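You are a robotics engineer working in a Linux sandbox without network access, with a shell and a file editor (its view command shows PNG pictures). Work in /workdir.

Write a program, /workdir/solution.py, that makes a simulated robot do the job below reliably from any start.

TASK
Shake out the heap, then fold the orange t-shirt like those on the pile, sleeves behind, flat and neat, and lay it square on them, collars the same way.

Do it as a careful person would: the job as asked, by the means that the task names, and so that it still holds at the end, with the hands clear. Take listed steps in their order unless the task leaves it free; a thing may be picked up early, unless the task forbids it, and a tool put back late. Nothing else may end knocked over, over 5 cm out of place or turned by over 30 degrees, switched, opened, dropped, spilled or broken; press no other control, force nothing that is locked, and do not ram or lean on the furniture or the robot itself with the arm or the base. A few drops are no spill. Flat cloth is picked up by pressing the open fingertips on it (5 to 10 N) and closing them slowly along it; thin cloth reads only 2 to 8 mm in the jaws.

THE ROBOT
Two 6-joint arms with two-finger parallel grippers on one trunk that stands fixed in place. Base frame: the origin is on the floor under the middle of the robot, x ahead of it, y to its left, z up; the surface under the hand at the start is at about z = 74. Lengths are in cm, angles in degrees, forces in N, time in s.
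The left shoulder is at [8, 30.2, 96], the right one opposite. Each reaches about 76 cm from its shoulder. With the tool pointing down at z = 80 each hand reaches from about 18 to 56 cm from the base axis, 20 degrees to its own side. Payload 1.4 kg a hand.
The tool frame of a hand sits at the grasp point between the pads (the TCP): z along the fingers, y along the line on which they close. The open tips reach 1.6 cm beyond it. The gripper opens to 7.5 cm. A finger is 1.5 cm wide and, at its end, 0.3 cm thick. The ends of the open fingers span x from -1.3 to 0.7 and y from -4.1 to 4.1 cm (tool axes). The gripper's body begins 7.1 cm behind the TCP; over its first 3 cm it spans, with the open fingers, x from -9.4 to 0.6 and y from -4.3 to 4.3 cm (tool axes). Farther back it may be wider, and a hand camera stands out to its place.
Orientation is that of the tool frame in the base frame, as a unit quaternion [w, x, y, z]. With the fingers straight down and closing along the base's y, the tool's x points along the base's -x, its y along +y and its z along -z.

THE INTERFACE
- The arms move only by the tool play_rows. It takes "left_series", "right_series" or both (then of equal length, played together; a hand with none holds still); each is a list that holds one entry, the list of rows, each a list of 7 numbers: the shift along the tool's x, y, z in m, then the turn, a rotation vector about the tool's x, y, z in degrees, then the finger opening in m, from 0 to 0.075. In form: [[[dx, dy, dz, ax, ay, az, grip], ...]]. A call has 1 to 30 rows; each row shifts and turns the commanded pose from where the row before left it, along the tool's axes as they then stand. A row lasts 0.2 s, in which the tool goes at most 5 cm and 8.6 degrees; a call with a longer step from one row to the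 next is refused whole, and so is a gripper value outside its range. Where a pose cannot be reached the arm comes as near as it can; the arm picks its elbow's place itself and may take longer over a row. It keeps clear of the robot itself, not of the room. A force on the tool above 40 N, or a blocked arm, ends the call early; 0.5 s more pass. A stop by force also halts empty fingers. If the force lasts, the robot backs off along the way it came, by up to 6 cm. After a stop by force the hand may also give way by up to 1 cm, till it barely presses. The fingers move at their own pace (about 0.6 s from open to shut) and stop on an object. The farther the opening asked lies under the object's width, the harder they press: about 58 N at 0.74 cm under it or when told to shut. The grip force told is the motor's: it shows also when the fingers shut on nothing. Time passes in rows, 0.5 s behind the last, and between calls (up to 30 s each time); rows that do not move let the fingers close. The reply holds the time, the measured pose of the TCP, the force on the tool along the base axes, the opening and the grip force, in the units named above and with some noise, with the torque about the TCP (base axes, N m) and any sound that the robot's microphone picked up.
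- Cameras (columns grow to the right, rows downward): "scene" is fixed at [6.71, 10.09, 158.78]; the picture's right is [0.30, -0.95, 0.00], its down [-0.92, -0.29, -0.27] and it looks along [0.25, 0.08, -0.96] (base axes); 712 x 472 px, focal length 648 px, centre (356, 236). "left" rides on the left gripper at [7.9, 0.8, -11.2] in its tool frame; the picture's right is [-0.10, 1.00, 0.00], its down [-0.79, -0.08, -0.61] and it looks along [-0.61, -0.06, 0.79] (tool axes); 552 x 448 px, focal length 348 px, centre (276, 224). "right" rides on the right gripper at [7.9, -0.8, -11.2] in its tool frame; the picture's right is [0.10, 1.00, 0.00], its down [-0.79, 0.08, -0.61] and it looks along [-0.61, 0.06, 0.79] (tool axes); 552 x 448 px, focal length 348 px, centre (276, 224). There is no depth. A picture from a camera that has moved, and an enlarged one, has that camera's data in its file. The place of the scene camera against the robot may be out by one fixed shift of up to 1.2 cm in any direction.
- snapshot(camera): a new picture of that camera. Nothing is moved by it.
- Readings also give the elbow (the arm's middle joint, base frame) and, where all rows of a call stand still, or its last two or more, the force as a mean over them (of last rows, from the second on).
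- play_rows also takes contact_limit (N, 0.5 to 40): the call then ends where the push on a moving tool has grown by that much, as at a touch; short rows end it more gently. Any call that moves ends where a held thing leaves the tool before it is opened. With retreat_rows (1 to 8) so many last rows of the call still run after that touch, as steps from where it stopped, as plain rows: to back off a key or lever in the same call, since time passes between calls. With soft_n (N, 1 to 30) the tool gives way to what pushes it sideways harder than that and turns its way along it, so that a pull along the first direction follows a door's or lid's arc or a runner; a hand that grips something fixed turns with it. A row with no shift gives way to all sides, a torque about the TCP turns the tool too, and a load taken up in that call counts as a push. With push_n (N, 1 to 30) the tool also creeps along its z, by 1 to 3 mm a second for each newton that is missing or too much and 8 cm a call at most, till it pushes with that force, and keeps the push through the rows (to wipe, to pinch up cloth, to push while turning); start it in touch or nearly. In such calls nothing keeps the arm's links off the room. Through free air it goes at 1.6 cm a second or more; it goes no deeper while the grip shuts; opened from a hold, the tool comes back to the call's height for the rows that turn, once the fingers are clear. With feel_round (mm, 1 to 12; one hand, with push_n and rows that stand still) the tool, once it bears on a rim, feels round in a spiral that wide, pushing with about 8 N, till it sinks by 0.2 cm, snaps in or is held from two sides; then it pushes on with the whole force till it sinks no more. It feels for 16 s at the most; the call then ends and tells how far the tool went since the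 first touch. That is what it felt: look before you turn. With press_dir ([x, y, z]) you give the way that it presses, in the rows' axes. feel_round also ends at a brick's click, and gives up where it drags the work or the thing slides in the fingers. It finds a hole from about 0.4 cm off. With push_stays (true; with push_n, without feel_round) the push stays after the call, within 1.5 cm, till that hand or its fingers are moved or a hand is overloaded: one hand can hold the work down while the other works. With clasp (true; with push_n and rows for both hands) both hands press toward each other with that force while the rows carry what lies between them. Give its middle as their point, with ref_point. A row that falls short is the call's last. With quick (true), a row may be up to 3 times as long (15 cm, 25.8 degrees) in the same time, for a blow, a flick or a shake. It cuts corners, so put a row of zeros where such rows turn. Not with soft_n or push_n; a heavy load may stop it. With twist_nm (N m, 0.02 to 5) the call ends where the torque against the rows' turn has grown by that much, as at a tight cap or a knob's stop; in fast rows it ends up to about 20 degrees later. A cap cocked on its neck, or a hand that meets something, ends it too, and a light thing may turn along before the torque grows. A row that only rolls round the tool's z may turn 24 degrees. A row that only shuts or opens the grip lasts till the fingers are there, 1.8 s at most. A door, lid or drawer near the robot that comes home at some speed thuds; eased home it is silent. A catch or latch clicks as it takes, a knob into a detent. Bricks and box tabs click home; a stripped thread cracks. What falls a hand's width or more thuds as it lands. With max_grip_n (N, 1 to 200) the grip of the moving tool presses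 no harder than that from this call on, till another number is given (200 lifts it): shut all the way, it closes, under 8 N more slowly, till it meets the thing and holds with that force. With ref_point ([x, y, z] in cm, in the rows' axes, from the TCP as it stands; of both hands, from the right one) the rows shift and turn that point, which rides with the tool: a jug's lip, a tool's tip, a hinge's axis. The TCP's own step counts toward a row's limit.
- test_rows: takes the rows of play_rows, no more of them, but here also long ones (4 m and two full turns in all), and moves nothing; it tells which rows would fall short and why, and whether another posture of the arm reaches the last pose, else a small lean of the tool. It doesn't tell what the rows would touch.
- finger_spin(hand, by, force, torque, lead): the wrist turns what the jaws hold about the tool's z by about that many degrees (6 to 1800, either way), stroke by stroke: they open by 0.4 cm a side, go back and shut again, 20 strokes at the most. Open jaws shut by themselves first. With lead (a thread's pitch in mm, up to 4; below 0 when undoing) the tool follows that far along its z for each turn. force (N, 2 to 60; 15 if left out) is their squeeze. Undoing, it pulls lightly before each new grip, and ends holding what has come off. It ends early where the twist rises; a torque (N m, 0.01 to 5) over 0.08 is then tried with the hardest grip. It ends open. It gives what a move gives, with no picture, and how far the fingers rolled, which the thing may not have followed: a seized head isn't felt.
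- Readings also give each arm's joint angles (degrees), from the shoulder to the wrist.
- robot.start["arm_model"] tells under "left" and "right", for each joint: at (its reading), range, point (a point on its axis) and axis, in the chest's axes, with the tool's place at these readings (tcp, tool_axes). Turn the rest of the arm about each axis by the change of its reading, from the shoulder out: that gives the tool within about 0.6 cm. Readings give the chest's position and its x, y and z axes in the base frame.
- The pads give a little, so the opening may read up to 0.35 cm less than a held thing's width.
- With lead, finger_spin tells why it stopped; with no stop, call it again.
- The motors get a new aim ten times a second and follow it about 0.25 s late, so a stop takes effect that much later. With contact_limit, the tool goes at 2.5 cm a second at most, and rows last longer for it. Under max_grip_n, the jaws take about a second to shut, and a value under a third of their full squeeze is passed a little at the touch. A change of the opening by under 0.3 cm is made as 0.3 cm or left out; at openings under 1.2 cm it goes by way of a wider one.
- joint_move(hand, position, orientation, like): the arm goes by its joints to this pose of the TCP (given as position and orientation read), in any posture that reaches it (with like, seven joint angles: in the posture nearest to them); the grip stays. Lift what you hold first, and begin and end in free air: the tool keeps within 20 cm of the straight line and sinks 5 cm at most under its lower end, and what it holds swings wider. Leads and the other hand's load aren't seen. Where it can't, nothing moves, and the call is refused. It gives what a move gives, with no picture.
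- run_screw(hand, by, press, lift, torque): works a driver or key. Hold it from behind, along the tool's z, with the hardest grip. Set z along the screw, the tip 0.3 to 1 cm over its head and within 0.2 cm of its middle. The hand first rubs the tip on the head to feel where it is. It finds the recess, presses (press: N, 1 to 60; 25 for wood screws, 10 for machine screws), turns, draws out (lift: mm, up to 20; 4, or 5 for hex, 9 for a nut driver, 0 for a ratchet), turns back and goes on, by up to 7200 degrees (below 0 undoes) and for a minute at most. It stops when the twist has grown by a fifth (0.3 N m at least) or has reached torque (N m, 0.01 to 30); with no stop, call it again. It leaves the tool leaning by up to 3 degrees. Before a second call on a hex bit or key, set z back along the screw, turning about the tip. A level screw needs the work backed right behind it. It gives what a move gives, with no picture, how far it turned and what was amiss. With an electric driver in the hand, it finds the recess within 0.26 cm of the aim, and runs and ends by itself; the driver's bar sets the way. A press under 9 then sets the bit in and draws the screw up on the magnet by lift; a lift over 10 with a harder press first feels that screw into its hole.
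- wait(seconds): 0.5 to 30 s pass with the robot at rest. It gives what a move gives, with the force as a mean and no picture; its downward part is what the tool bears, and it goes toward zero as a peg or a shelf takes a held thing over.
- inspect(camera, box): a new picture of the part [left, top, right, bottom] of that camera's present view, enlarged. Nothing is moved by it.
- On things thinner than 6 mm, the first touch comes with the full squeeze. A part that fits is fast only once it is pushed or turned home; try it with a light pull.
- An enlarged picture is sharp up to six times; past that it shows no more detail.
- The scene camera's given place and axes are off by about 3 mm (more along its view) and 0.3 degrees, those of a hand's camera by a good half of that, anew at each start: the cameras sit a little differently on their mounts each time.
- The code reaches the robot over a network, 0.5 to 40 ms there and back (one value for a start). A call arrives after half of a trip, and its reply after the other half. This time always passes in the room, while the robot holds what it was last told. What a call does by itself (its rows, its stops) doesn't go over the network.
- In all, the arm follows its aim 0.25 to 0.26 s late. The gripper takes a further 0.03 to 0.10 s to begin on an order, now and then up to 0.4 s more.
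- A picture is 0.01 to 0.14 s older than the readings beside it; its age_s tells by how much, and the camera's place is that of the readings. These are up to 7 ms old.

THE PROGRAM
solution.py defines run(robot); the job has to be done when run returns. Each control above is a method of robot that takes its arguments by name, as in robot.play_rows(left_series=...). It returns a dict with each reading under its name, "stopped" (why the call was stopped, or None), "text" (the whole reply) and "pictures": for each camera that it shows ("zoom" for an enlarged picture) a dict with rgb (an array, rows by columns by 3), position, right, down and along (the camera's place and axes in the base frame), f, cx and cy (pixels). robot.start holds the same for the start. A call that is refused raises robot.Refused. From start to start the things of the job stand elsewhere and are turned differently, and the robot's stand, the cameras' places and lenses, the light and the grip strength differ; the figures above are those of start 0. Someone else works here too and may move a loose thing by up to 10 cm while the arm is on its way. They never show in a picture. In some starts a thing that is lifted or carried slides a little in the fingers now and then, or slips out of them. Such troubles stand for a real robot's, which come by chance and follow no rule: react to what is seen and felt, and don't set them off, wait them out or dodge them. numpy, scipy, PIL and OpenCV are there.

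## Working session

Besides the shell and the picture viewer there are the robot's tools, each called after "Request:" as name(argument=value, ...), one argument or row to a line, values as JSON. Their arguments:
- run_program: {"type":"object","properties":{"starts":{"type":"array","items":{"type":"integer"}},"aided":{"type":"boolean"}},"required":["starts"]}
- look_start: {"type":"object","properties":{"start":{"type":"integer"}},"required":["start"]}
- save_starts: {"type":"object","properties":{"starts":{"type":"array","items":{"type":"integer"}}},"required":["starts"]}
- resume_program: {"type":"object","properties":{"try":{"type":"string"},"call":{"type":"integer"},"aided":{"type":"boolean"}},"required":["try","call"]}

Start 0 reads:
clock: 0.0
left_position: [23.4, 31.89, 99.35]
left_orientation: [0.002, 0.008, 1.0, 0.005]
left_wrist_force: [0.4, -0.5, 0.0]
left_ft_torque: [0.01, -0.03, -0.01]
left_finger_gap: 7.5
left_gripper_force: 0.0
left_joint angles: [-4.4, -11.9, 0.0, 112.1, 79.5, 90.6, -5.3]
left_elbow: [2.59, 29.72, 121.79]
right_position: [27.09, -0.33, 99.38]
right_orientation: [0.0, -0.01, 1.0, -0.002]
right_wrist_force: [-0.5, -0.7, -0.7]
right_ft_torque: [0.01, 0.02, -0.02]
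right_finger_gap: 7.5
right_gripper_force: 0.1
right_joint angles: [49.5, 27.9, 0.0, 66.5, 85.7, 90.2, 48.4]
right_elbow: [15.3, -19.1, 119.3]
chest position: [0.01, 0.0, 96.0]
chest axes: [[1.0, 0.0, 0.0], [0.0, 1.0, 0.0], [0.0, 0.0, 1.0]]
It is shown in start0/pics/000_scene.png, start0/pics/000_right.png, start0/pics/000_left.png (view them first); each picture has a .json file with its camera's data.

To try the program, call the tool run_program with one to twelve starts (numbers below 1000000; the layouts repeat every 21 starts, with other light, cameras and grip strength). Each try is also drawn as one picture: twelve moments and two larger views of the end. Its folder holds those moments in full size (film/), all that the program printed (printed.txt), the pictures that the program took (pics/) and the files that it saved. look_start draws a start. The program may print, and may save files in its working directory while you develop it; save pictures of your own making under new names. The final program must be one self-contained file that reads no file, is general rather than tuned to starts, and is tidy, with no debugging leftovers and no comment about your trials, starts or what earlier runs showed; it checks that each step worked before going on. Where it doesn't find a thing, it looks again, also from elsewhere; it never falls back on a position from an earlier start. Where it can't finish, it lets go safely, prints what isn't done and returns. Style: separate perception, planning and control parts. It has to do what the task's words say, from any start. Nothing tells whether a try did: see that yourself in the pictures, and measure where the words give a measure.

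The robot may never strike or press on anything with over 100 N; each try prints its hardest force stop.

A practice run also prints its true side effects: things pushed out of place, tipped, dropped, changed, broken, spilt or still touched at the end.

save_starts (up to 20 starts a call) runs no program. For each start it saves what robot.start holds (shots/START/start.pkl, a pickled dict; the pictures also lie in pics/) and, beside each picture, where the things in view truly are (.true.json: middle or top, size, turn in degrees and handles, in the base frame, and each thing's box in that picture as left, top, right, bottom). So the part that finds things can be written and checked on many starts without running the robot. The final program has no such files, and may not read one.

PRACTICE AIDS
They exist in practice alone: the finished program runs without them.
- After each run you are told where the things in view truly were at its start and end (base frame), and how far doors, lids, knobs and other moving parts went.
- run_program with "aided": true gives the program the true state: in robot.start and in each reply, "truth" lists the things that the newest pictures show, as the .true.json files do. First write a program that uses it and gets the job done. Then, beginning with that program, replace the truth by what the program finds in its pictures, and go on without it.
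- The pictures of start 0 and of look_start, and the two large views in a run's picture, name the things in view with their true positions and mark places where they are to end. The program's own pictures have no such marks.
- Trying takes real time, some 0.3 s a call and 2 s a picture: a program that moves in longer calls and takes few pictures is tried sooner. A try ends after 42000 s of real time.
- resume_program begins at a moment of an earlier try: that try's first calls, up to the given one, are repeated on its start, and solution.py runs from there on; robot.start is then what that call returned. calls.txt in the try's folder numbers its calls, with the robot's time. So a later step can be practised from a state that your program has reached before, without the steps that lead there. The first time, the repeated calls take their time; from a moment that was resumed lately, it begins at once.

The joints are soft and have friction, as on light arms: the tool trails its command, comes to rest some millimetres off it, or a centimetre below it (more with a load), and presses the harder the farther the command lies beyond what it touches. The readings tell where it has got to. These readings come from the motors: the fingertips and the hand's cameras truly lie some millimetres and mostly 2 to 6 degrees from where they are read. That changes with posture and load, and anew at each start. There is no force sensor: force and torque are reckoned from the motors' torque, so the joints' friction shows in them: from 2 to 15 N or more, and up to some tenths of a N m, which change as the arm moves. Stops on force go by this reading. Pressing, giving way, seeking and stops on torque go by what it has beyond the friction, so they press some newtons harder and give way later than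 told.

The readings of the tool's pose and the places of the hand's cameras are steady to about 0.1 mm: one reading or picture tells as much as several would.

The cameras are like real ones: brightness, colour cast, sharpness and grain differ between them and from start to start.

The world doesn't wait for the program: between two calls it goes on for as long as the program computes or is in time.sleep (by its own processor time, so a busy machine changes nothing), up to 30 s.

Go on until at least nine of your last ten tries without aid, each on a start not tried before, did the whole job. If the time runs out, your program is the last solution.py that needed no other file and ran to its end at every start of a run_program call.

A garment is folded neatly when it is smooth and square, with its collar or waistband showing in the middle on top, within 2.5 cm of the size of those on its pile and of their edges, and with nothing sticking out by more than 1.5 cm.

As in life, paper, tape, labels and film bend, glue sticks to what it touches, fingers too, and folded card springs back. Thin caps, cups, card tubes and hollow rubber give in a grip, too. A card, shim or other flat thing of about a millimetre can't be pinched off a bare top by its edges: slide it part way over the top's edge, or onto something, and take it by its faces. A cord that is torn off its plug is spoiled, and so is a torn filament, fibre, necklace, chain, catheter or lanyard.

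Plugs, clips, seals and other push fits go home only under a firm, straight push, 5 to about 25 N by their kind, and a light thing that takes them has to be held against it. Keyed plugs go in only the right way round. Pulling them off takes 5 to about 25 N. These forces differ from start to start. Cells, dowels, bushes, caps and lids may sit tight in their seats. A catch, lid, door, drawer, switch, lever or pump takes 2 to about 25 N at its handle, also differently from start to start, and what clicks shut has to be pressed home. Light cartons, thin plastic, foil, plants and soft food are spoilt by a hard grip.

```bash
cd /workdir && ls -laR . | head -50 && nproc && free -g && python3 -c "import numpy, scipy, cv2, PIL; print(numpy.__version__, scipy.__version__, cv2.__version__, PIL.__version__)"; cat start0/pics/*.json
```

```text
.:
total 16
drwxr-xr-x  4 agent agent 4096 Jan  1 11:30 .
drwxr-xr-x 22 root  root  4096 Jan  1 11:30 ..
drwxr-xr-x  2 agent agent 4096 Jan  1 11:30 pics
drwxr-xr-x  3 agent agent 4096 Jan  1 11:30 start0

./pics:
total 8
drwxr-xr-x 2 agent agent 4096 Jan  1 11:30 .
drwxr-xr-x 4 agent agent 4096 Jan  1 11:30 ..

./start0:
total 12
drwxr-xr-x 3 agent agent 4096 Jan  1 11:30 .
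drwxr-xr-x 4 agent agent 4096 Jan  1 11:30 ..
drwxr-xr-x 2 agent agent 4096 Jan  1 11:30 pics

./start0/pics:
total 1092
drwxr-xr-x 2 agent agent   4096 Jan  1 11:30 .
drwxr-xr-x 3 agent agent   4096 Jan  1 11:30 ..
-rw-r--r-- 1 agent agent    195 Jan  1  1970 000_left.json
-rw-r--r-- 1 agent agent 362854 Jan  1  1970 000_left.png
-rw-r--r-- 1 agent agent    196 Jan  1  1970 000_right.json
-rw-r--r-- 1 agent agent 270972 Jan  1  1970 000_right.png
-rw-r--r-- 1 agent agent    195 Jan  1  1970 000_scene.json
-rw-r--r-- 1 agent agent 456765 Jan  1  1970 000_scene.png
2
               total        used        free      shared  buff/cache   available
Mem:               3           0           3           0           0           3
Swap:              0           0           0
2.3.5 1.16.1 4.12.0 12.3.0
{"position": [15.39, 32.68, 110.5], "right": [0.113, 0.9936, 0.0096], "down": [0.7822, -0.0949, 0.6158], "along": [0.6128, -0.0621, -0.7878], "f": 348.1, "cx": 276.0, "cy": 224.0, "age_s": 0.127}{"position": [19.22, -1.15, 110.67], "right": [-0.1159, 0.9932, -0.0047], "down": [0.7844, 0.0944, 0.613], "along": [0.6093, 0.0674, -0.7901], "f": 348.1, "cx": 276.0, "cy": 224.0, "age_s": 0.131}{"position": [6.71, 10.09, 158.78], "right": [0.3021, -0.9533, 0.0], "down": [-0.9188, -0.2912, -0.2665], "along": [0.2541, 0.0805, -0.9638], "f": 648.4, "cx": 356.0, "cy": 236.0, "age_s": 0.117}
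```

View /workdir/start0/pics/000_scene.png

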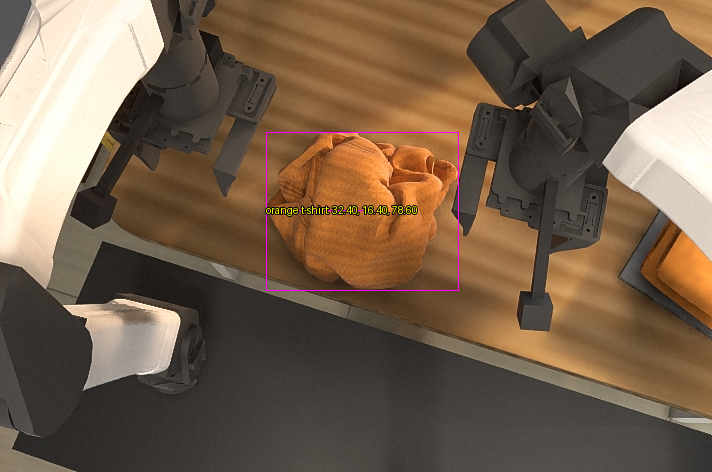

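View /workdir/start0/pics/000_right.png

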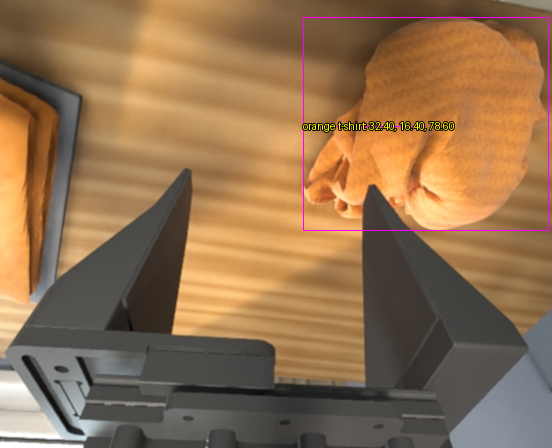

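View /workdir/start0/pics/000_left.png

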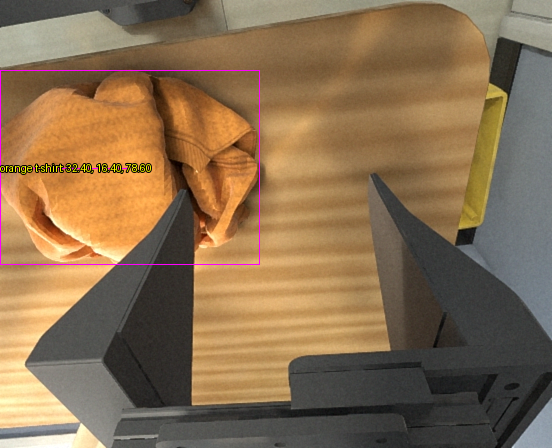

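Request:
save_starts(
  starts=[0,1,2,3,4,5,6,7,8,9,10,11,12,13,14,15,16,17,18,19],
)

```text
shots/0: start.pkl, pics/000_scene.true.json, pics/000_right.true.json, pics/000_left.true.json
shots/1: start.pkl, pics/000_scene.true.json, pics/000_right.true.json, pics/000_left.true.json
shots/2: start.pkl, pics/000_scene.true.json, pics/000_right.true.json, pics/000_left.true.json
shots/3: start.pkl, pics/000_scene.true.json, pics/000_right.true.json, pics/000_left.true.json
shots/4: start.pkl, pics/000_scene.true.json, pics/000_right.true.json, pics/000_left.true.json
shots/5: start.pkl, pics/000_scene.true.json, pics/000_right.true.json, pics/000_left.true.json
shots/6: start.pkl, pics/000_scene.true.json, pics/000_right.true.json, pics/000_left.true.json
shots/7: start.pkl, pics/000_scene.true.json, pics/000_right.true.json, pics/000_left.true.json
shots/8: start.pkl, pics/000_scene.true.json, pics/000_right.true.json, pics/000_left.true.json
shots/9: start.pkl, pics/000_scene.true.json, pics/000_right.true.json, pics/000_left.true.json
shots/10: start.pkl, pics/000_scene.true.json, pics/000_right.true.json, pics/000_left.true.json
shots/11: start.pkl, pics/000_scene.true.json, pics/000_right.true.json, pics/000_left.true.json
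shots/12: start.pkl, pics/000_scene.true.json, pics/000_right.true.json, pics/000_left.true.json
shots/13: start.pkl, pics/000_scene.true.json, pics/000_right.true.json, pics/000_left.true.json
shots/14: start.pkl, pics/000_scene.true.json, pics/000_right.true.json, pics/000_left.true.json
shots/15: start.pkl, pics/000_scene.true.json, pics/000_right.true.json, pics/000_left.true.json
shots/16: start.pkl, pics/000_scene.true.json, pics/000_right.true.json, pics/000_left.true.json
shots/17: start.pkl, pics/000_scene.true.json, pics/000_right.true.json, pics/000_left.true.json
shots/18: start.pkl, pics/000_scene.true.json, pics/000_right.true.json, pics/000_left.true.json
shots/19: start.pkl, pics/000_scene.true.json, pics/000_right.true.json, pics/000_left.true.json
```

Request:
look_start(
  start=1,
)

```text
clock: 0.0
left_position: [30.26, 31.77, 103.19]
left_orientation: [0.001, 0.002, 1.0, 0.004]
left_wrist_force: [-0.4, -0.6, -0.3]
left_ft_torque: [-0.01, 0.01, -0.02]
left_finger_gap: 7.5
left_gripper_force: 0.1
left_joint angles: [-3.2, 4.1, 0.0, 88.4, 87.3, 90.5, -3.4]
left_elbow: [9.91, 30.2, 122.3]
right_position: [26.99, -0.61, 99.43]
right_orientation: [-0.003, -0.009, 1.0, 0.003]
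right_wrist_force: [-0.3, 0.5, -0.3]
right_ft_torque: [0.03, -0.04, 0.02]
right_finger_gap: 7.5
right_gripper_force: 0.0
right_joint angles: [49.0, 26.9, 0.0, 68.0, 85.1, 89.5, 48.0]
right_elbow: [15.21, -19.51, 119.5]
chest position: [0.02, 0.01, 96.01]
chest axes: [[1.0, 0.0, 0.0], [0.0, 1.0, 0.0], [0.0, 0.0, 1.0]]
pictures: runs/002_start1/pics/000_scene.png, runs/002_start1/pics/000_right.png, runs/002_start1/pics/000_left.png
```

```bash
cd /workdir && for i in 0 1 2 3; do echo; echo $i; cat shots/$i/pics/*.true.json; done; python3 -c "
import pickle
d=pickle.load(open('shots/0/start.pkl','rb'))
for k,v in d.items():
    if k!='pictures': print(k, ':', v)
print({k:{kk:(vv if kk!='rgb' else vv.shape) for kk,vv in v.items()} for k,v in d['pictures'].items()})
"
mkdir -p tmp; python3 -c "
from PIL import Image
import numpy as np
for name,rng in (('a',range(0,9)),('b',range(9,18))):
    ims=[Image.open(f'shots/{i}/pics/000_scene.png').convert('RGB') for i in rng]
    W,H=ims[0].size
    M=Image.new('RGB',(W*3,H*3))
    for k,im in enumerate(ims): M.paste(im,((k%3)*W,(k//3)*H))
    M.save(f'tmp/m_{name}.png')
"
```

```text
0
{"time_s": 0.0, "things": [{"name": "orange t-shirt", "centre": [32.4, 16.4, 78.6], "corners": [[41.9, 6.2, 75.5], [40.4, 25.9, 74.5], [27.8, 28.1, 75.0], [23.7, 7.8, 80.8]], "top_z": 88.1, "own_corners": [[42.2, 12.1, 74.2], [39.0, 14.0, 74.1], [42.0, 20.3, 77.0], [41.9, 18.9, 74.4]], "lies_open": 0.12, "neck": [26.6, 18.5, 81.9], "box": [0, 70, 259, 264]}]}{"time_s": 0.0, "things": [{"name": "orange t-shirt", "centre": [32.4, 16.4, 78.6], "corners": [[41.9, 6.2, 75.5], [40.4, 25.9, 74.5], [27.8, 28.1, 75.0], [23.7, 7.8, 80.8]], "top_z": 88.1, "own_corners": [[42.2, 12.1, 74.2], [39.0, 14.0, 74.1], [42.0, 20.3, 77.0], [41.9, 18.9, 74.4]], "lies_open":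 0.12, "neck": [26.6, 18.5, 81.9], "box": [303, 17, 548, 230]}]}{"time_s": 0.0, "things": [{"name": "orange t-shirt", "centre": [32.4, 16.4, 78.6], "corners": [[41.9, 6.2, 75.5], [40.4, 25.9, 74.5], [27.8, 28.1, 75.0], [23.7, 7.8, 80.8]], "top_z": 88.1, "own_corners": [[42.2, 12.1, 74.2], [39.0, 14.0, 74.1], [42.0, 20.3, 77.0], [41.9, 18.9, 74.4]], "lies_open": 0.12, "neck": [26.6, 18.5, 81.9], "box": [266, 132, 458, 290]}]}
1
{"time_s": 0.0, "things": [{"name": "orange t-shirt", "centre": [32.4, 16.4, 78.6], "corners": [[41.9, 6.2, 75.5], [40.4, 25.9, 74.5], [27.8, 28.1, 75.0], [23.7, 7.8, 80.8]], "top_z": 88.1, "own_corners": [[42.2, 12.1, 74.2], [39.0, 14.0, 74.1], [42.0, 20.3, 77.0], [41.9, 18.9, 74.4]], "lies_open": 0.12, "neck": [26.6, 18.5, 81.9], "box": [0, 0, 244, 186]}, {"name": "folded orange t-shirt", "centre": [45.9, -33.7, 77.9], "size": [28.6, 37.2, 2.0], "yaw": -79.0, "tilt": 0, "foot_top_z": [77.0, 78.9]}, {"name": "folded orange t-shirt", "centre": [45.2, -33.2, 76.0], "size": [28.6, 37.2, 2.0], "yaw": -82.0, "tilt": 0, "foot_top_z": [75.0, 77.0]}]}{"time_s": 0.0, "things": [{"name": "orange t-shirt", "centre": [32.4, 16.4, 78.6], "corners": [[41.9, 6.2, 75.5], [40.4, 25.9, 74.5], [27.8, 28.1, 75.0], [23.7, 7.8, 80.8]], "top_z": 88.1, "own_corners": [[42.2, 12.1, 74.2], [39.0, 14.0, 74.1], [42.0, 20.3, 77.0], [41.9, 18.9, 74.4]], "lies_open": 0.12, "neck": [26.6, 18.5, 81.9], "box": [309, 17, 552, 231]}, {"name": "folded orange t-shirt", "centre": [45.9, -33.7, 77.9], "size": [28.6, 37.2, 2.0], "yaw": -79.0, "tilt": 0, "foot_top_z": [77.0, 78.9], "box": [0, 23, 104, 285]}, {"name": "folded orange t-shirt", "centre": [45.2, -33.2, 76.0], "size": [28.6, 37.2, 2.0], "yaw": -82.0, "tilt": 0, "foot_top_z": [75.0, 77.0], "box": [0, 0, 113, 238]}]}{"time_s": 0.0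, "things": [{"name": "orange t-shirt", "centre": [32.4, 16.4, 78.6], "corners": [[41.9, 6.2, 75.5], [40.4, 25.9, 74.5], [27.8, 28.1, 75.0], [23.7, 7.8, 80.8]], "top_z": 88.1, "own_corners": [[42.2, 12.1, 74.2], [39.0, 14.0, 74.1], [42.0, 20.3, 77.0], [41.9, 18.9, 74.4]], "lies_open": 0.12, "neck": [26.6, 18.5, 81.9], "box": [256, 173, 433, 323]}, {"name": "folded orange t-shirt", "centre": [45.9, -33.7, 77.9], "size": [28.6, 37.2, 2.0], "yaw": -79.0, "tilt": 0, "foot_top_z": [77.0, 78.9], "box": [599, 108, 712, 302]}, {"name": "folded orange t-shirt", "centre": [45.2, -33.2, 76.0], "size": [28.6, 37.2, 2.0], "yaw": -82.0, "tilt": 0, "foot_top_z": [75.0, 77.0], "box": [593, 107, 712, 309]}]}
2
{"time_s": 0.0, "things": [{"name": "orange t-shirt", "centre": [32.4, 16.4, 78.6], "corners": [[41.9, 6.2, 75.5], [40.4, 25.9, 74.5], [27.8, 28.1, 75.0], [23.7, 7.8, 80.8]], "top_z": 88.1, "own_corners": [[42.2, 12.1, 74.2], [39.0, 14.0, 74.1], [42.0, 20.3, 77.0], [41.9, 18.9, 74.4]], "lies_open": 0.12, "neck": [26.6, 18.5, 81.9], "box": [0, 62, 262, 256]}, {"name": "folded orange t-shirt", "centre": [50.0, -36.1, 77.9], "size": [28.6, 37.2, 2.0], "yaw": -95.0, "tilt": 0, "foot_top_z": [77.0, 78.9]}, {"name": "folded orange t-shirt", "centre": [49.5, -35.5, 76.0], "size": [28.6, 37.2, 2.0], "yaw": -98.0, "tilt": 0, "foot_top_z": [75.0, 77.0]}, {"name": "shirt board", "centre": [49.9, -35.9, 74.5], "size": [31.0, 38.0, 1.0], "yaw": -96.0, "tilt": 0, "foot_top_z": [74.0, 75.0], "box": [0, 345, 13, 367]}]}{"time_s": 0.0, "things": [{"name": "orange t-shirt", "centre": [32.4, 16.4, 78.6], "corners": [[41.9, 6.2, 75.5], [40.4, 25.9, 74.5], [27.8, 28.1, 75.0], [23.7, 7.8, 80.8]], "top_z": 88.1, "own_corners": [[42.2, 12.1, 74.2], [39.0, 14.0, 74.1], [42.0, 20.3, 77.0], [41.9, 18.9, 74.4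]], "lies_open": 0.12, "neck": [26.6, 18.5, 81.9]}, {"name": "folded orange t-shirt", "centre": [50.0, -36.1, 77.9], "size": [28.6, 37.2, 2.0], "yaw": -95.0, "tilt": 0, "foot_top_z": [77.0, 78.9], "box": [0, 0, 453, 354]}, {"name": "folded orange t-shirt", "centre": [49.5, -35.5, 76.0], "size": [28.6, 37.2, 2.0], "yaw": -98.0, "tilt": 0, "foot_top_z": [75.0, 77.0], "box": [384, 0, 460, 154]}, {"name": "shirt board", "centre": [49.9, -35.9, 74.5], "size": [31.0, 38.0, 1.0], "yaw": -96.0, "tilt": 0, "foot_top_z": [74.0, 75.0], "box": [339, 0, 491, 279]}]}{"time_s": 0.0, "things": [{"name": "orange t-shirt", "centre": [32.4, 16.4, 78.6], "corners": [[41.9, 6.2, 75.5], [40.4, 25.9, 74.5], [27.8, 28.1, 75.0], [23.7, 7.8, 80.8]], "top_z": 88.1, "own_corners": [[42.2, 12.1, 74.2], [39.0, 14.0, 74.1], [42.0, 20.3, 77.0], [41.9, 18.9, 74.4]], "lies_open": 0.12, "neck": [26.6, 18.5, 81.9], "box": [220, 146, 379, 286]}, {"name": "folded orange t-shirt", "centre": [50.0, -36.1, 77.9], "size": [28.6, 37.2, 2.0], "yaw": -95.0, "tilt": 0, "foot_top_z": [77.0, 78.9], "box": [490, 225, 712, 451]}, {"name": "folded orange t-shirt", "centre": [49.5, -35.5, 76.0], "size": [28.6, 37.2, 2.0], "yaw": -98.0, "tilt": 0, "foot_top_z": [75.0, 77.0], "box": [481, 232, 617, 446]}, {"name": "shirt board", "centre": [49.9, -35.9, 74.5], "size": [31.0, 38.0, 1.0], "yaw": -96.0, "tilt": 0, "foot_top_z": [74.0, 75.0], "box": [463, 205, 712, 454]}]}
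3
{"time_s": 0.0, "things": [{"name": "orange t-shirt", "centre": [31.4, 23.5, 78.1], "corners": [[23.8, 10.5, 74.9], [41.7, 16.5, 74.9], [37.9, 31.9, 80.0], [21.4, 29.9, 74.8]], "top_z": 87.2, "own_corners": [[21.9, 22.2, 74.9], [32.2, 25.7, 74.1], [22.7, 12.8, 74.8], [23.8, 29.9, 74.1]], "lies_open": 0.12, "neck": [42.0, 20.1, 74.4], "box": [0, 0, 189, 227]}, {"name": "folded orange t-shirt", "centre": [49.6, -30.2, 77.9], "size": [28.6, 37.2, 2.0], "yaw": -73.0, "tilt": 0, "foot_top_z": [77.0, 78.9]}, {"name": "folded orange t-shirt", "centre": [48.8, -29.8, 76.0], "size": [28.6, 37.2, 2.0], "yaw": -76.0, "tilt": 0, "foot_top_z": [75.0, 77.0]}, {"name": "shirt board", "centre": [49.4, -30.0, 74.5], "size": [31.0, 38.0, 1.0], "yaw": -75.0, "tilt": 0, "foot_top_z": [74.0, 75.0]}]}{"time_s": 0.0, "things": [{"name": "orange t-shirt", "centre": [31.4, 23.5, 78.1], "corners": [[23.8, 10.5, 74.9], [41.7, 16.5, 74.9], [37.9, 31.9, 80.0], [21.4, 29.9, 74.8]], "top_z": 87.2, "own_corners": [[21.9, 22.2, 74.9], [32.2, 25.7, 74.1], [22.7, 12.8, 74.8], [23.8, 29.9, 74.1]], "lies_open": 0.12, "neck": [42.0, 20.1, 74.4]}, {"name": "folded orange t-shirt", "centre": [49.6, -30.2, 77.9], "size": [28.6, 37.2, 2.0], "yaw": -73.0, "tilt": 0, "foot_top_z": [77.0, 78.9], "box": [0, 0, 490, 322]}, {"name": "folded orange t-shirt", "centre": [48.8, -29.8, 76.0], "size": [28.6, 37.2, 2.0], "yaw": -76.0, "tilt": 0, "foot_top_z": [75.0, 77.0], "box": [455, 0, 496, 138]}, {"name": "shirt board", "centre": [49.4, -30.0, 74.5], "size": [31.0, 38.0, 1.0], "yaw": -75.0, "tilt": 0, "foot_top_z": [74.0, 75.0], "box": [433, 0, 510, 258]}]}{"time_s": 0.0, "things": [{"name": "orange t-shirt", "centre": [31.4, 23.5, 78.1], "corners": [[23.8, 10.5, 74.9], [41.7, 16.5, 74.9], [37.9, 31.9, 80.0], [21.4, 29.9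, 74.8]], "top_z": 87.2, "own_corners": [[21.9, 22.2, 74.9], [32.2, 25.7, 74.1], [22.7, 12.8, 74.8], [23.8, 29.9, 74.1]], "lies_open": 0.12, "neck": [42.0, 20.1, 74.4], "box": [223, 235, 368, 370]}, {"name": "folded orange t-shirt", "centre": [49.6, -30.2, 77.9], "size": [28.6, 37.2, 2.0], "yaw": -73.0, "tilt": 0, "foot_top_z": [77.0, 78.9], "box": [333, 0, 553, 141]}, {"name": "folded orange t-shirt", "centre": [48.8, -29.8, 76.0], "size": [28.6, 37.2, 2.0], "yaw": -76.0, "tilt": 0, "foot_top_z": [75.0, 77.0], "box": [334, 34, 552, 150]}, {"name": "shirt board", "centre": [49.4, -30.0, 74.5], "size": [31.0, 38.0, 1.0], "yaw": -75.0, "tilt": 0, "foot_top_z": [74.0, 75.0], "box": [308, 0, 560, 164]}]}stopped : None
text : clock: 0.0
left_position: [23.4, 31.89, 99.35]
left_orientation: [0.002, 0.008, 1.0, 0.005]
left_wrist_force: [0.4, -0.5, 0.0]
left_ft_torque: [0.01, -0.03, -0.01]
left_finger_gap: 7.5
left_gripper_force: 0.0
left_joint angles: [-4.4, -11.9, 0.0, 112.1, 79.5, 90.6, -5.3]
left_elbow: [2.59, 29.72, 121.79]
right_position: [27.09, -0.33, 99.38]
right_orientation: [0.0, -0.01, 1.0, -0.002]
right_wrist_force: [-0.5, -0.7, -0.7]
right_ft_torque: [0.01, 0.02, -0.02]
right_finger_gap: 7.5
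right_gripper_force: 0.1
right_joint angles: [49.5, 27.9, 0.0, 66.5, 85.7, 90.2, 48.4]
right_elbow: [15.3, -19.1, 119.3]
chest position: [0.01, 0.0, 96.0]
chest axes: [[1.0, 0.0, 0.0], [0.0, 1.0, 0.0], [0.0, 0.0, 1.0]]
clock : 0.0
left_position : [23.4, 31.89, 99.35]
left_orientation : [0.002, 0.008, 1.0, 0.005]
left_wrist_force : [0.4, -0.5, 0.0]
left_ft_torque : [0.01, -0.03, -0.01]
left_finger_gap : 7.5
left_gripper_force : 0.0
left_joint angles : [-4.4, -11.9, 0.0, 112.1, 79.5, 90.6, -5.3]
left_elbow : [2.59, 29.72, 121.79]
right_position : [27.09, -0.33, 99.38]
right_orientation : [0.0, -0.01, 1.0, -0.002]
right_wrist_force : [-0.5, -0.7, -0.7]
right_ft_torque : [0.01, 0.02, -0.02]
right_finger_gap : 7.5
right_gripper_force : 0.1
right_joint angles : [49.5, 27.9, 0.0, 66.5, 85.7, 90.2, 48.4]
right_elbow : [15.3, -19.1, 119.3]
chest position : [0.01, 0.0, 96.0]
chest axes : [[1.0, 0.0, 0.0], [0.0, 1.0, 0.0], [0.0, 0.0, 1.0]]
arm_model : {'left': {'at': [-4.39, -11.89, 0.0, 112.09, 79.5, 90.56, -5.27], 'range': [[-148.0, 173.0], [-88.0, 118.0], [0.0, 0.0], [2.0, 175.0], [-88.0, 88.0], [2.0, 178.0], [-118.0, 118.0]], 'point': [[6.0, 30.0, -4.09], [7.99, 30.15, 0.0], [7.99, 30.15, 0.0], [2.57, 29.73, 25.83], [27.67, 31.66, 27.4], [31.65, 31.97, 20.02], [27.73, 31.7, 16.47]], 'axis': [[0.0, 0.0, -1.0], [-0.0765, 0.9971, 0.0], [0.0, 0.0, 0.0], [-0.0765, 0.9971, 0.0], [-0.0765, 0.9971, 0.0], [0.9971, 0.0765, 0.0053], [-0.0045, -0.0101, 0.9999]], 'slides': [False, False, False, False, False, False, False], 'tcp': [23.39, 31.9, 3.35], 'tool_axes': [[-0.9999, 0.0154, -0.0043], [0.0154, 0.9998, 0.0102], [0.0045, 0.0101, -0.9999]]}, 'right': {'at': [49.49, 27.89, 0.0, 66.53, 85.72, 90.16, 48.42], 'range': [[-148.0, 173.0], [-88.0, 118.0], [0.0, 0.0], [2.0, 175.0], [-88.0, 88.0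], [2.0, 178.0], [-118.0, 118.0]], 'point': [[6.0, -30.0, -4.09], [7.3, -28.48, 0.0], [7.3, -28.48, 0.0], [15.32, -19.09, 23.33], [31.49, -0.17, 27.43], [34.05, 2.82, 20.02], [31.48, -0.19, 16.5]], 'axis': [[0.0, 0.0, 1.0], [-0.7603, 0.6496, 0.0], [0.0, 0.0, 0.0], [-0.7603, 0.6496, 0.0], [-0.7603, 0.6496, 0.0], [-0.6496, -0.7603, 0.0024], [0.0005, -0.0036, -1.0]], 'slides': [False, False, False, False, False, False, False], 'tcp': [27.09, -0.32, 3.39], 'tool_axes': [[-0.9998, -0.0187, -0.0005], [-0.0187, 0.9998, -0.0036], [0.0005, -0.0036, -1.0]]}}
{'scene': {'position': array([  6.71,  10.09, 158.78]), 'right': array([ 0.3021, -0.9533,  0.    ]), 'down': array([-0.9188, -0.2912, -0.2665]), 'along': array([ 0.2541,  0.0805, -0.9638]), 'f': 648.4, 'cx': 356.0, 'cy': 236.0, 'age_s': 0.117, 'rgb': (472, 712, 3)}, 'right': {'position': array([ 19.22,  -1.15, 110.67]), 'right': array([-0.1159,  0.9932, -0.0047]), 'down': array([0.7844, 0.0944, 0.613 ]), 'along': array([ 0.6093,  0.0674, -0.7901]), 'f': 348.1, 'cx': 276.0, 'cy': 224.0, 'age_s': 0.131, 'rgb': (448, 552, 3)}, 'left': {'position': array([ 15.39,  32.68, 110.5 ]), 'right': array([0.113 , 0.9936, 0.0096]), 'down': array([ 0.7822, -0.0949,  0.6158]), 'along': array([ 0.6128, -0.0621, -0.7878]), 'f': 348.1, 'cx': 276.0, 'cy': 224.0, 'age_s': 0.127, 'rgb': (448, 552, 3)}}
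```

View /workdir/tmp/m_a.png

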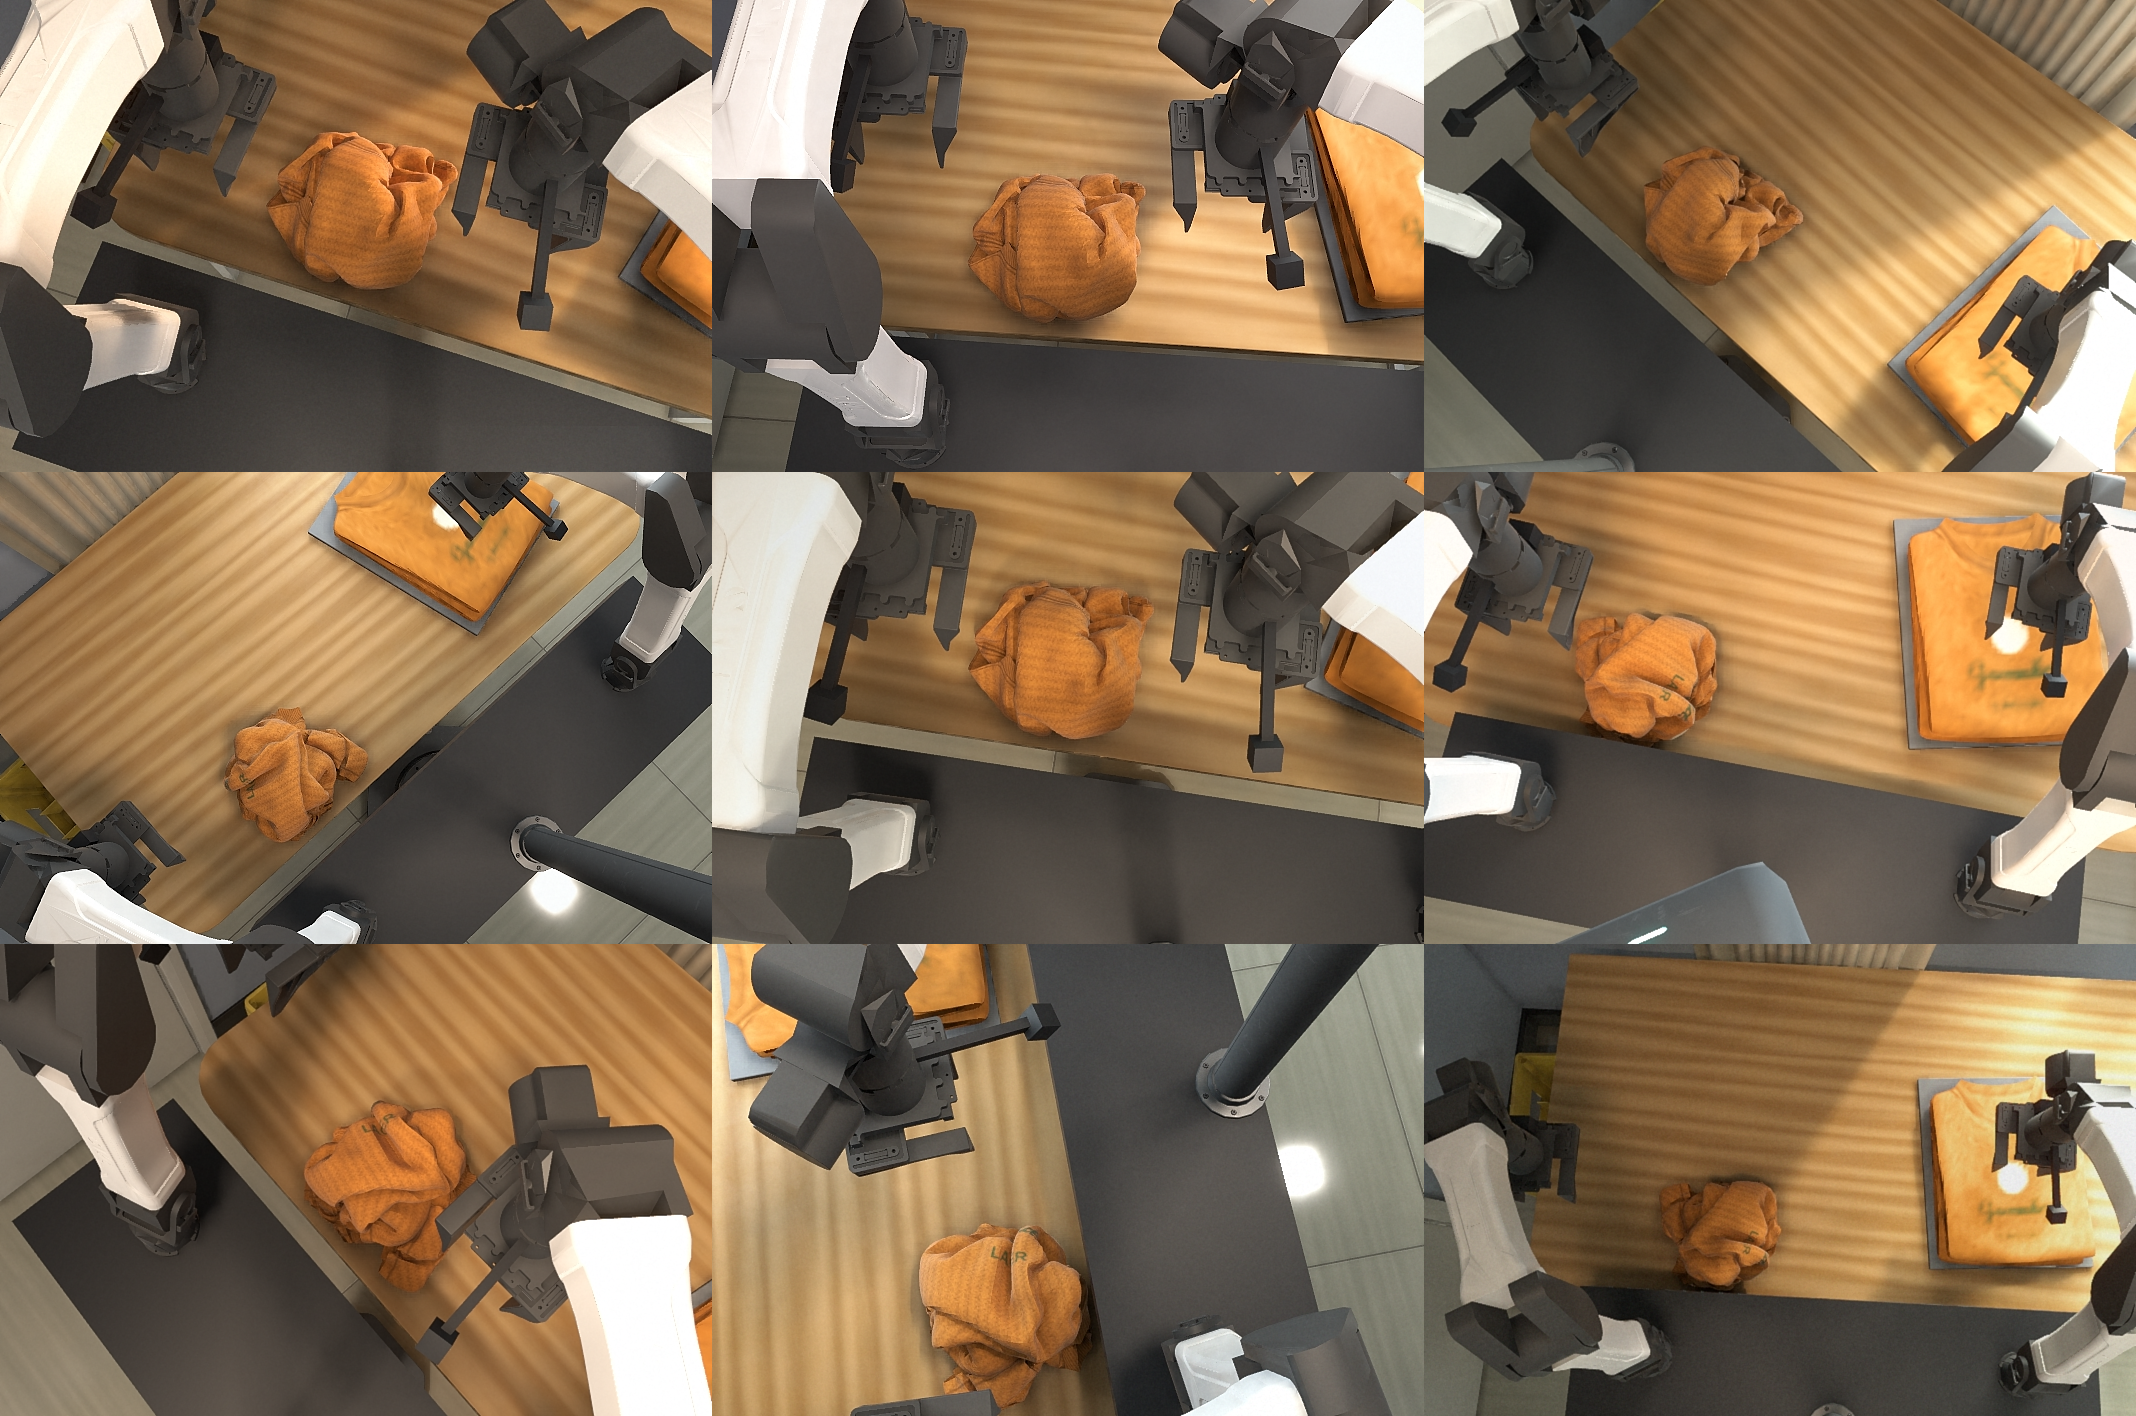

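View /workdir/tmp/m_b.png

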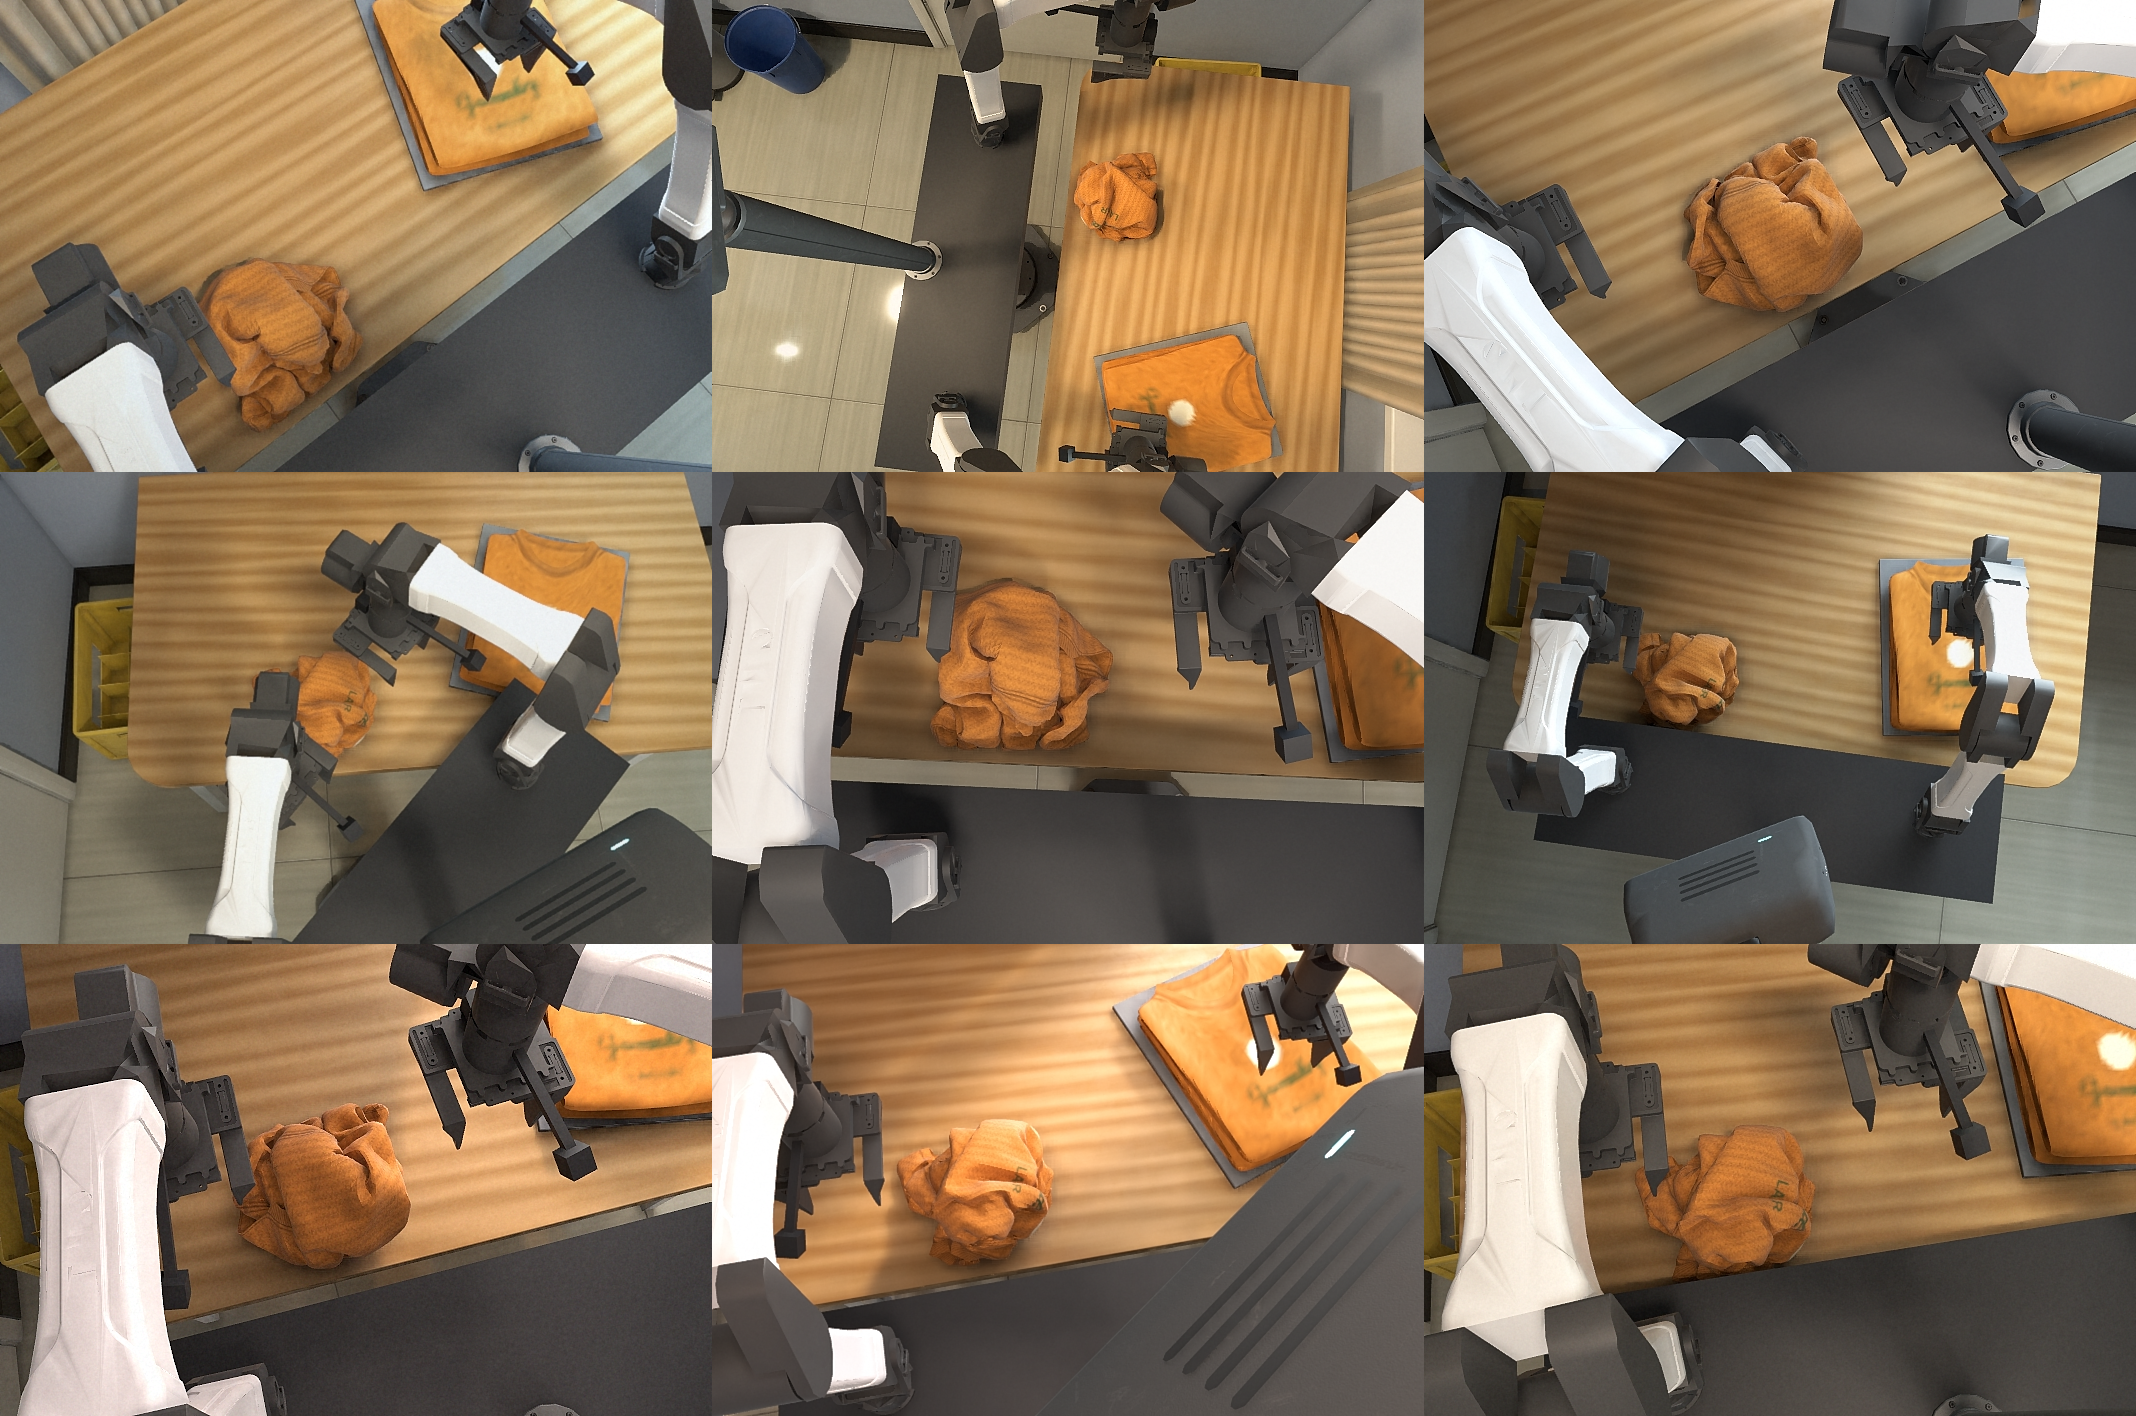

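Request:
save_starts(
  starts=[20,21,22,23,24,25,26,27,28,29,30,31,32,33,34,35,36,37,38,39],
)

```text
shots/20: start.pkl, pics/000_scene.true.json, pics/000_right.true.json, pics/000_left.true.json
shots/21: start.pkl, pics/000_scene.true.json, pics/000_right.true.json, pics/000_left.true.json
shots/22: start.pkl, pics/000_scene.true.json, pics/000_right.true.json, pics/000_left.true.json
shots/23: start.pkl, pics/000_scene.true.json, pics/000_right.true.json, pics/000_left.true.json
shots/24: start.pkl, pics/000_scene.true.json, pics/000_right.true.json, pics/000_left.true.json
shots/25: start.pkl, pics/000_scene.true.json, pics/000_right.true.json, pics/000_left.true.json
shots/26: start.pkl, pics/000_scene.true.json, pics/000_right.true.json, pics/000_left.true.json
shots/27: start.pkl, pics/000_scene.true.json, pics/000_right.true.json, pics/000_left.true.json
shots/28: start.pkl, pics/000_scene.true.json, pics/000_right.true.json, pics/000_left.true.json
shots/29: start.pkl, pics/000_scene.true.json, pics/000_right.true.json, pics/000_left.true.json
shots/30: start.pkl, pics/000_scene.true.json, pics/000_right.true.json, pics/000_left.true.json
shots/31: start.pkl, pics/000_scene.true.json, pics/000_right.true.json, pics/000_left.true.json
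shots/32: start.pkl, pics/000_scene.true.json, pics/000_right.true.json, pics/000_left.true.json
shots/33: start.pkl, pics/000_scene.true.json, pics/000_right.true.json, pics/000_left.true.json
shots/34: start.pkl, pics/000_scene.true.json, pics/000_right.true.json, pics/000_left.true.json
shots/35: start.pkl, pics/000_scene.true.json, pics/000_right.true.json, pics/000_left.true.json
shots/36: start.pkl, pics/000_scene.true.json, pics/000_right.true.json, pics/000_left.true.json
shots/37: start.pkl, pics/000_scene.true.json, pics/000_right.true.json, pics/000_left.true.json
shots/38: start.pkl, pics/000_scene.true.json, pics/000_right.true.json, pics/000_left.true.json
shots/39: start.pkl, pics/000_scene.true.json, pics/000_right.true.json, pics/000_left.true.json
```

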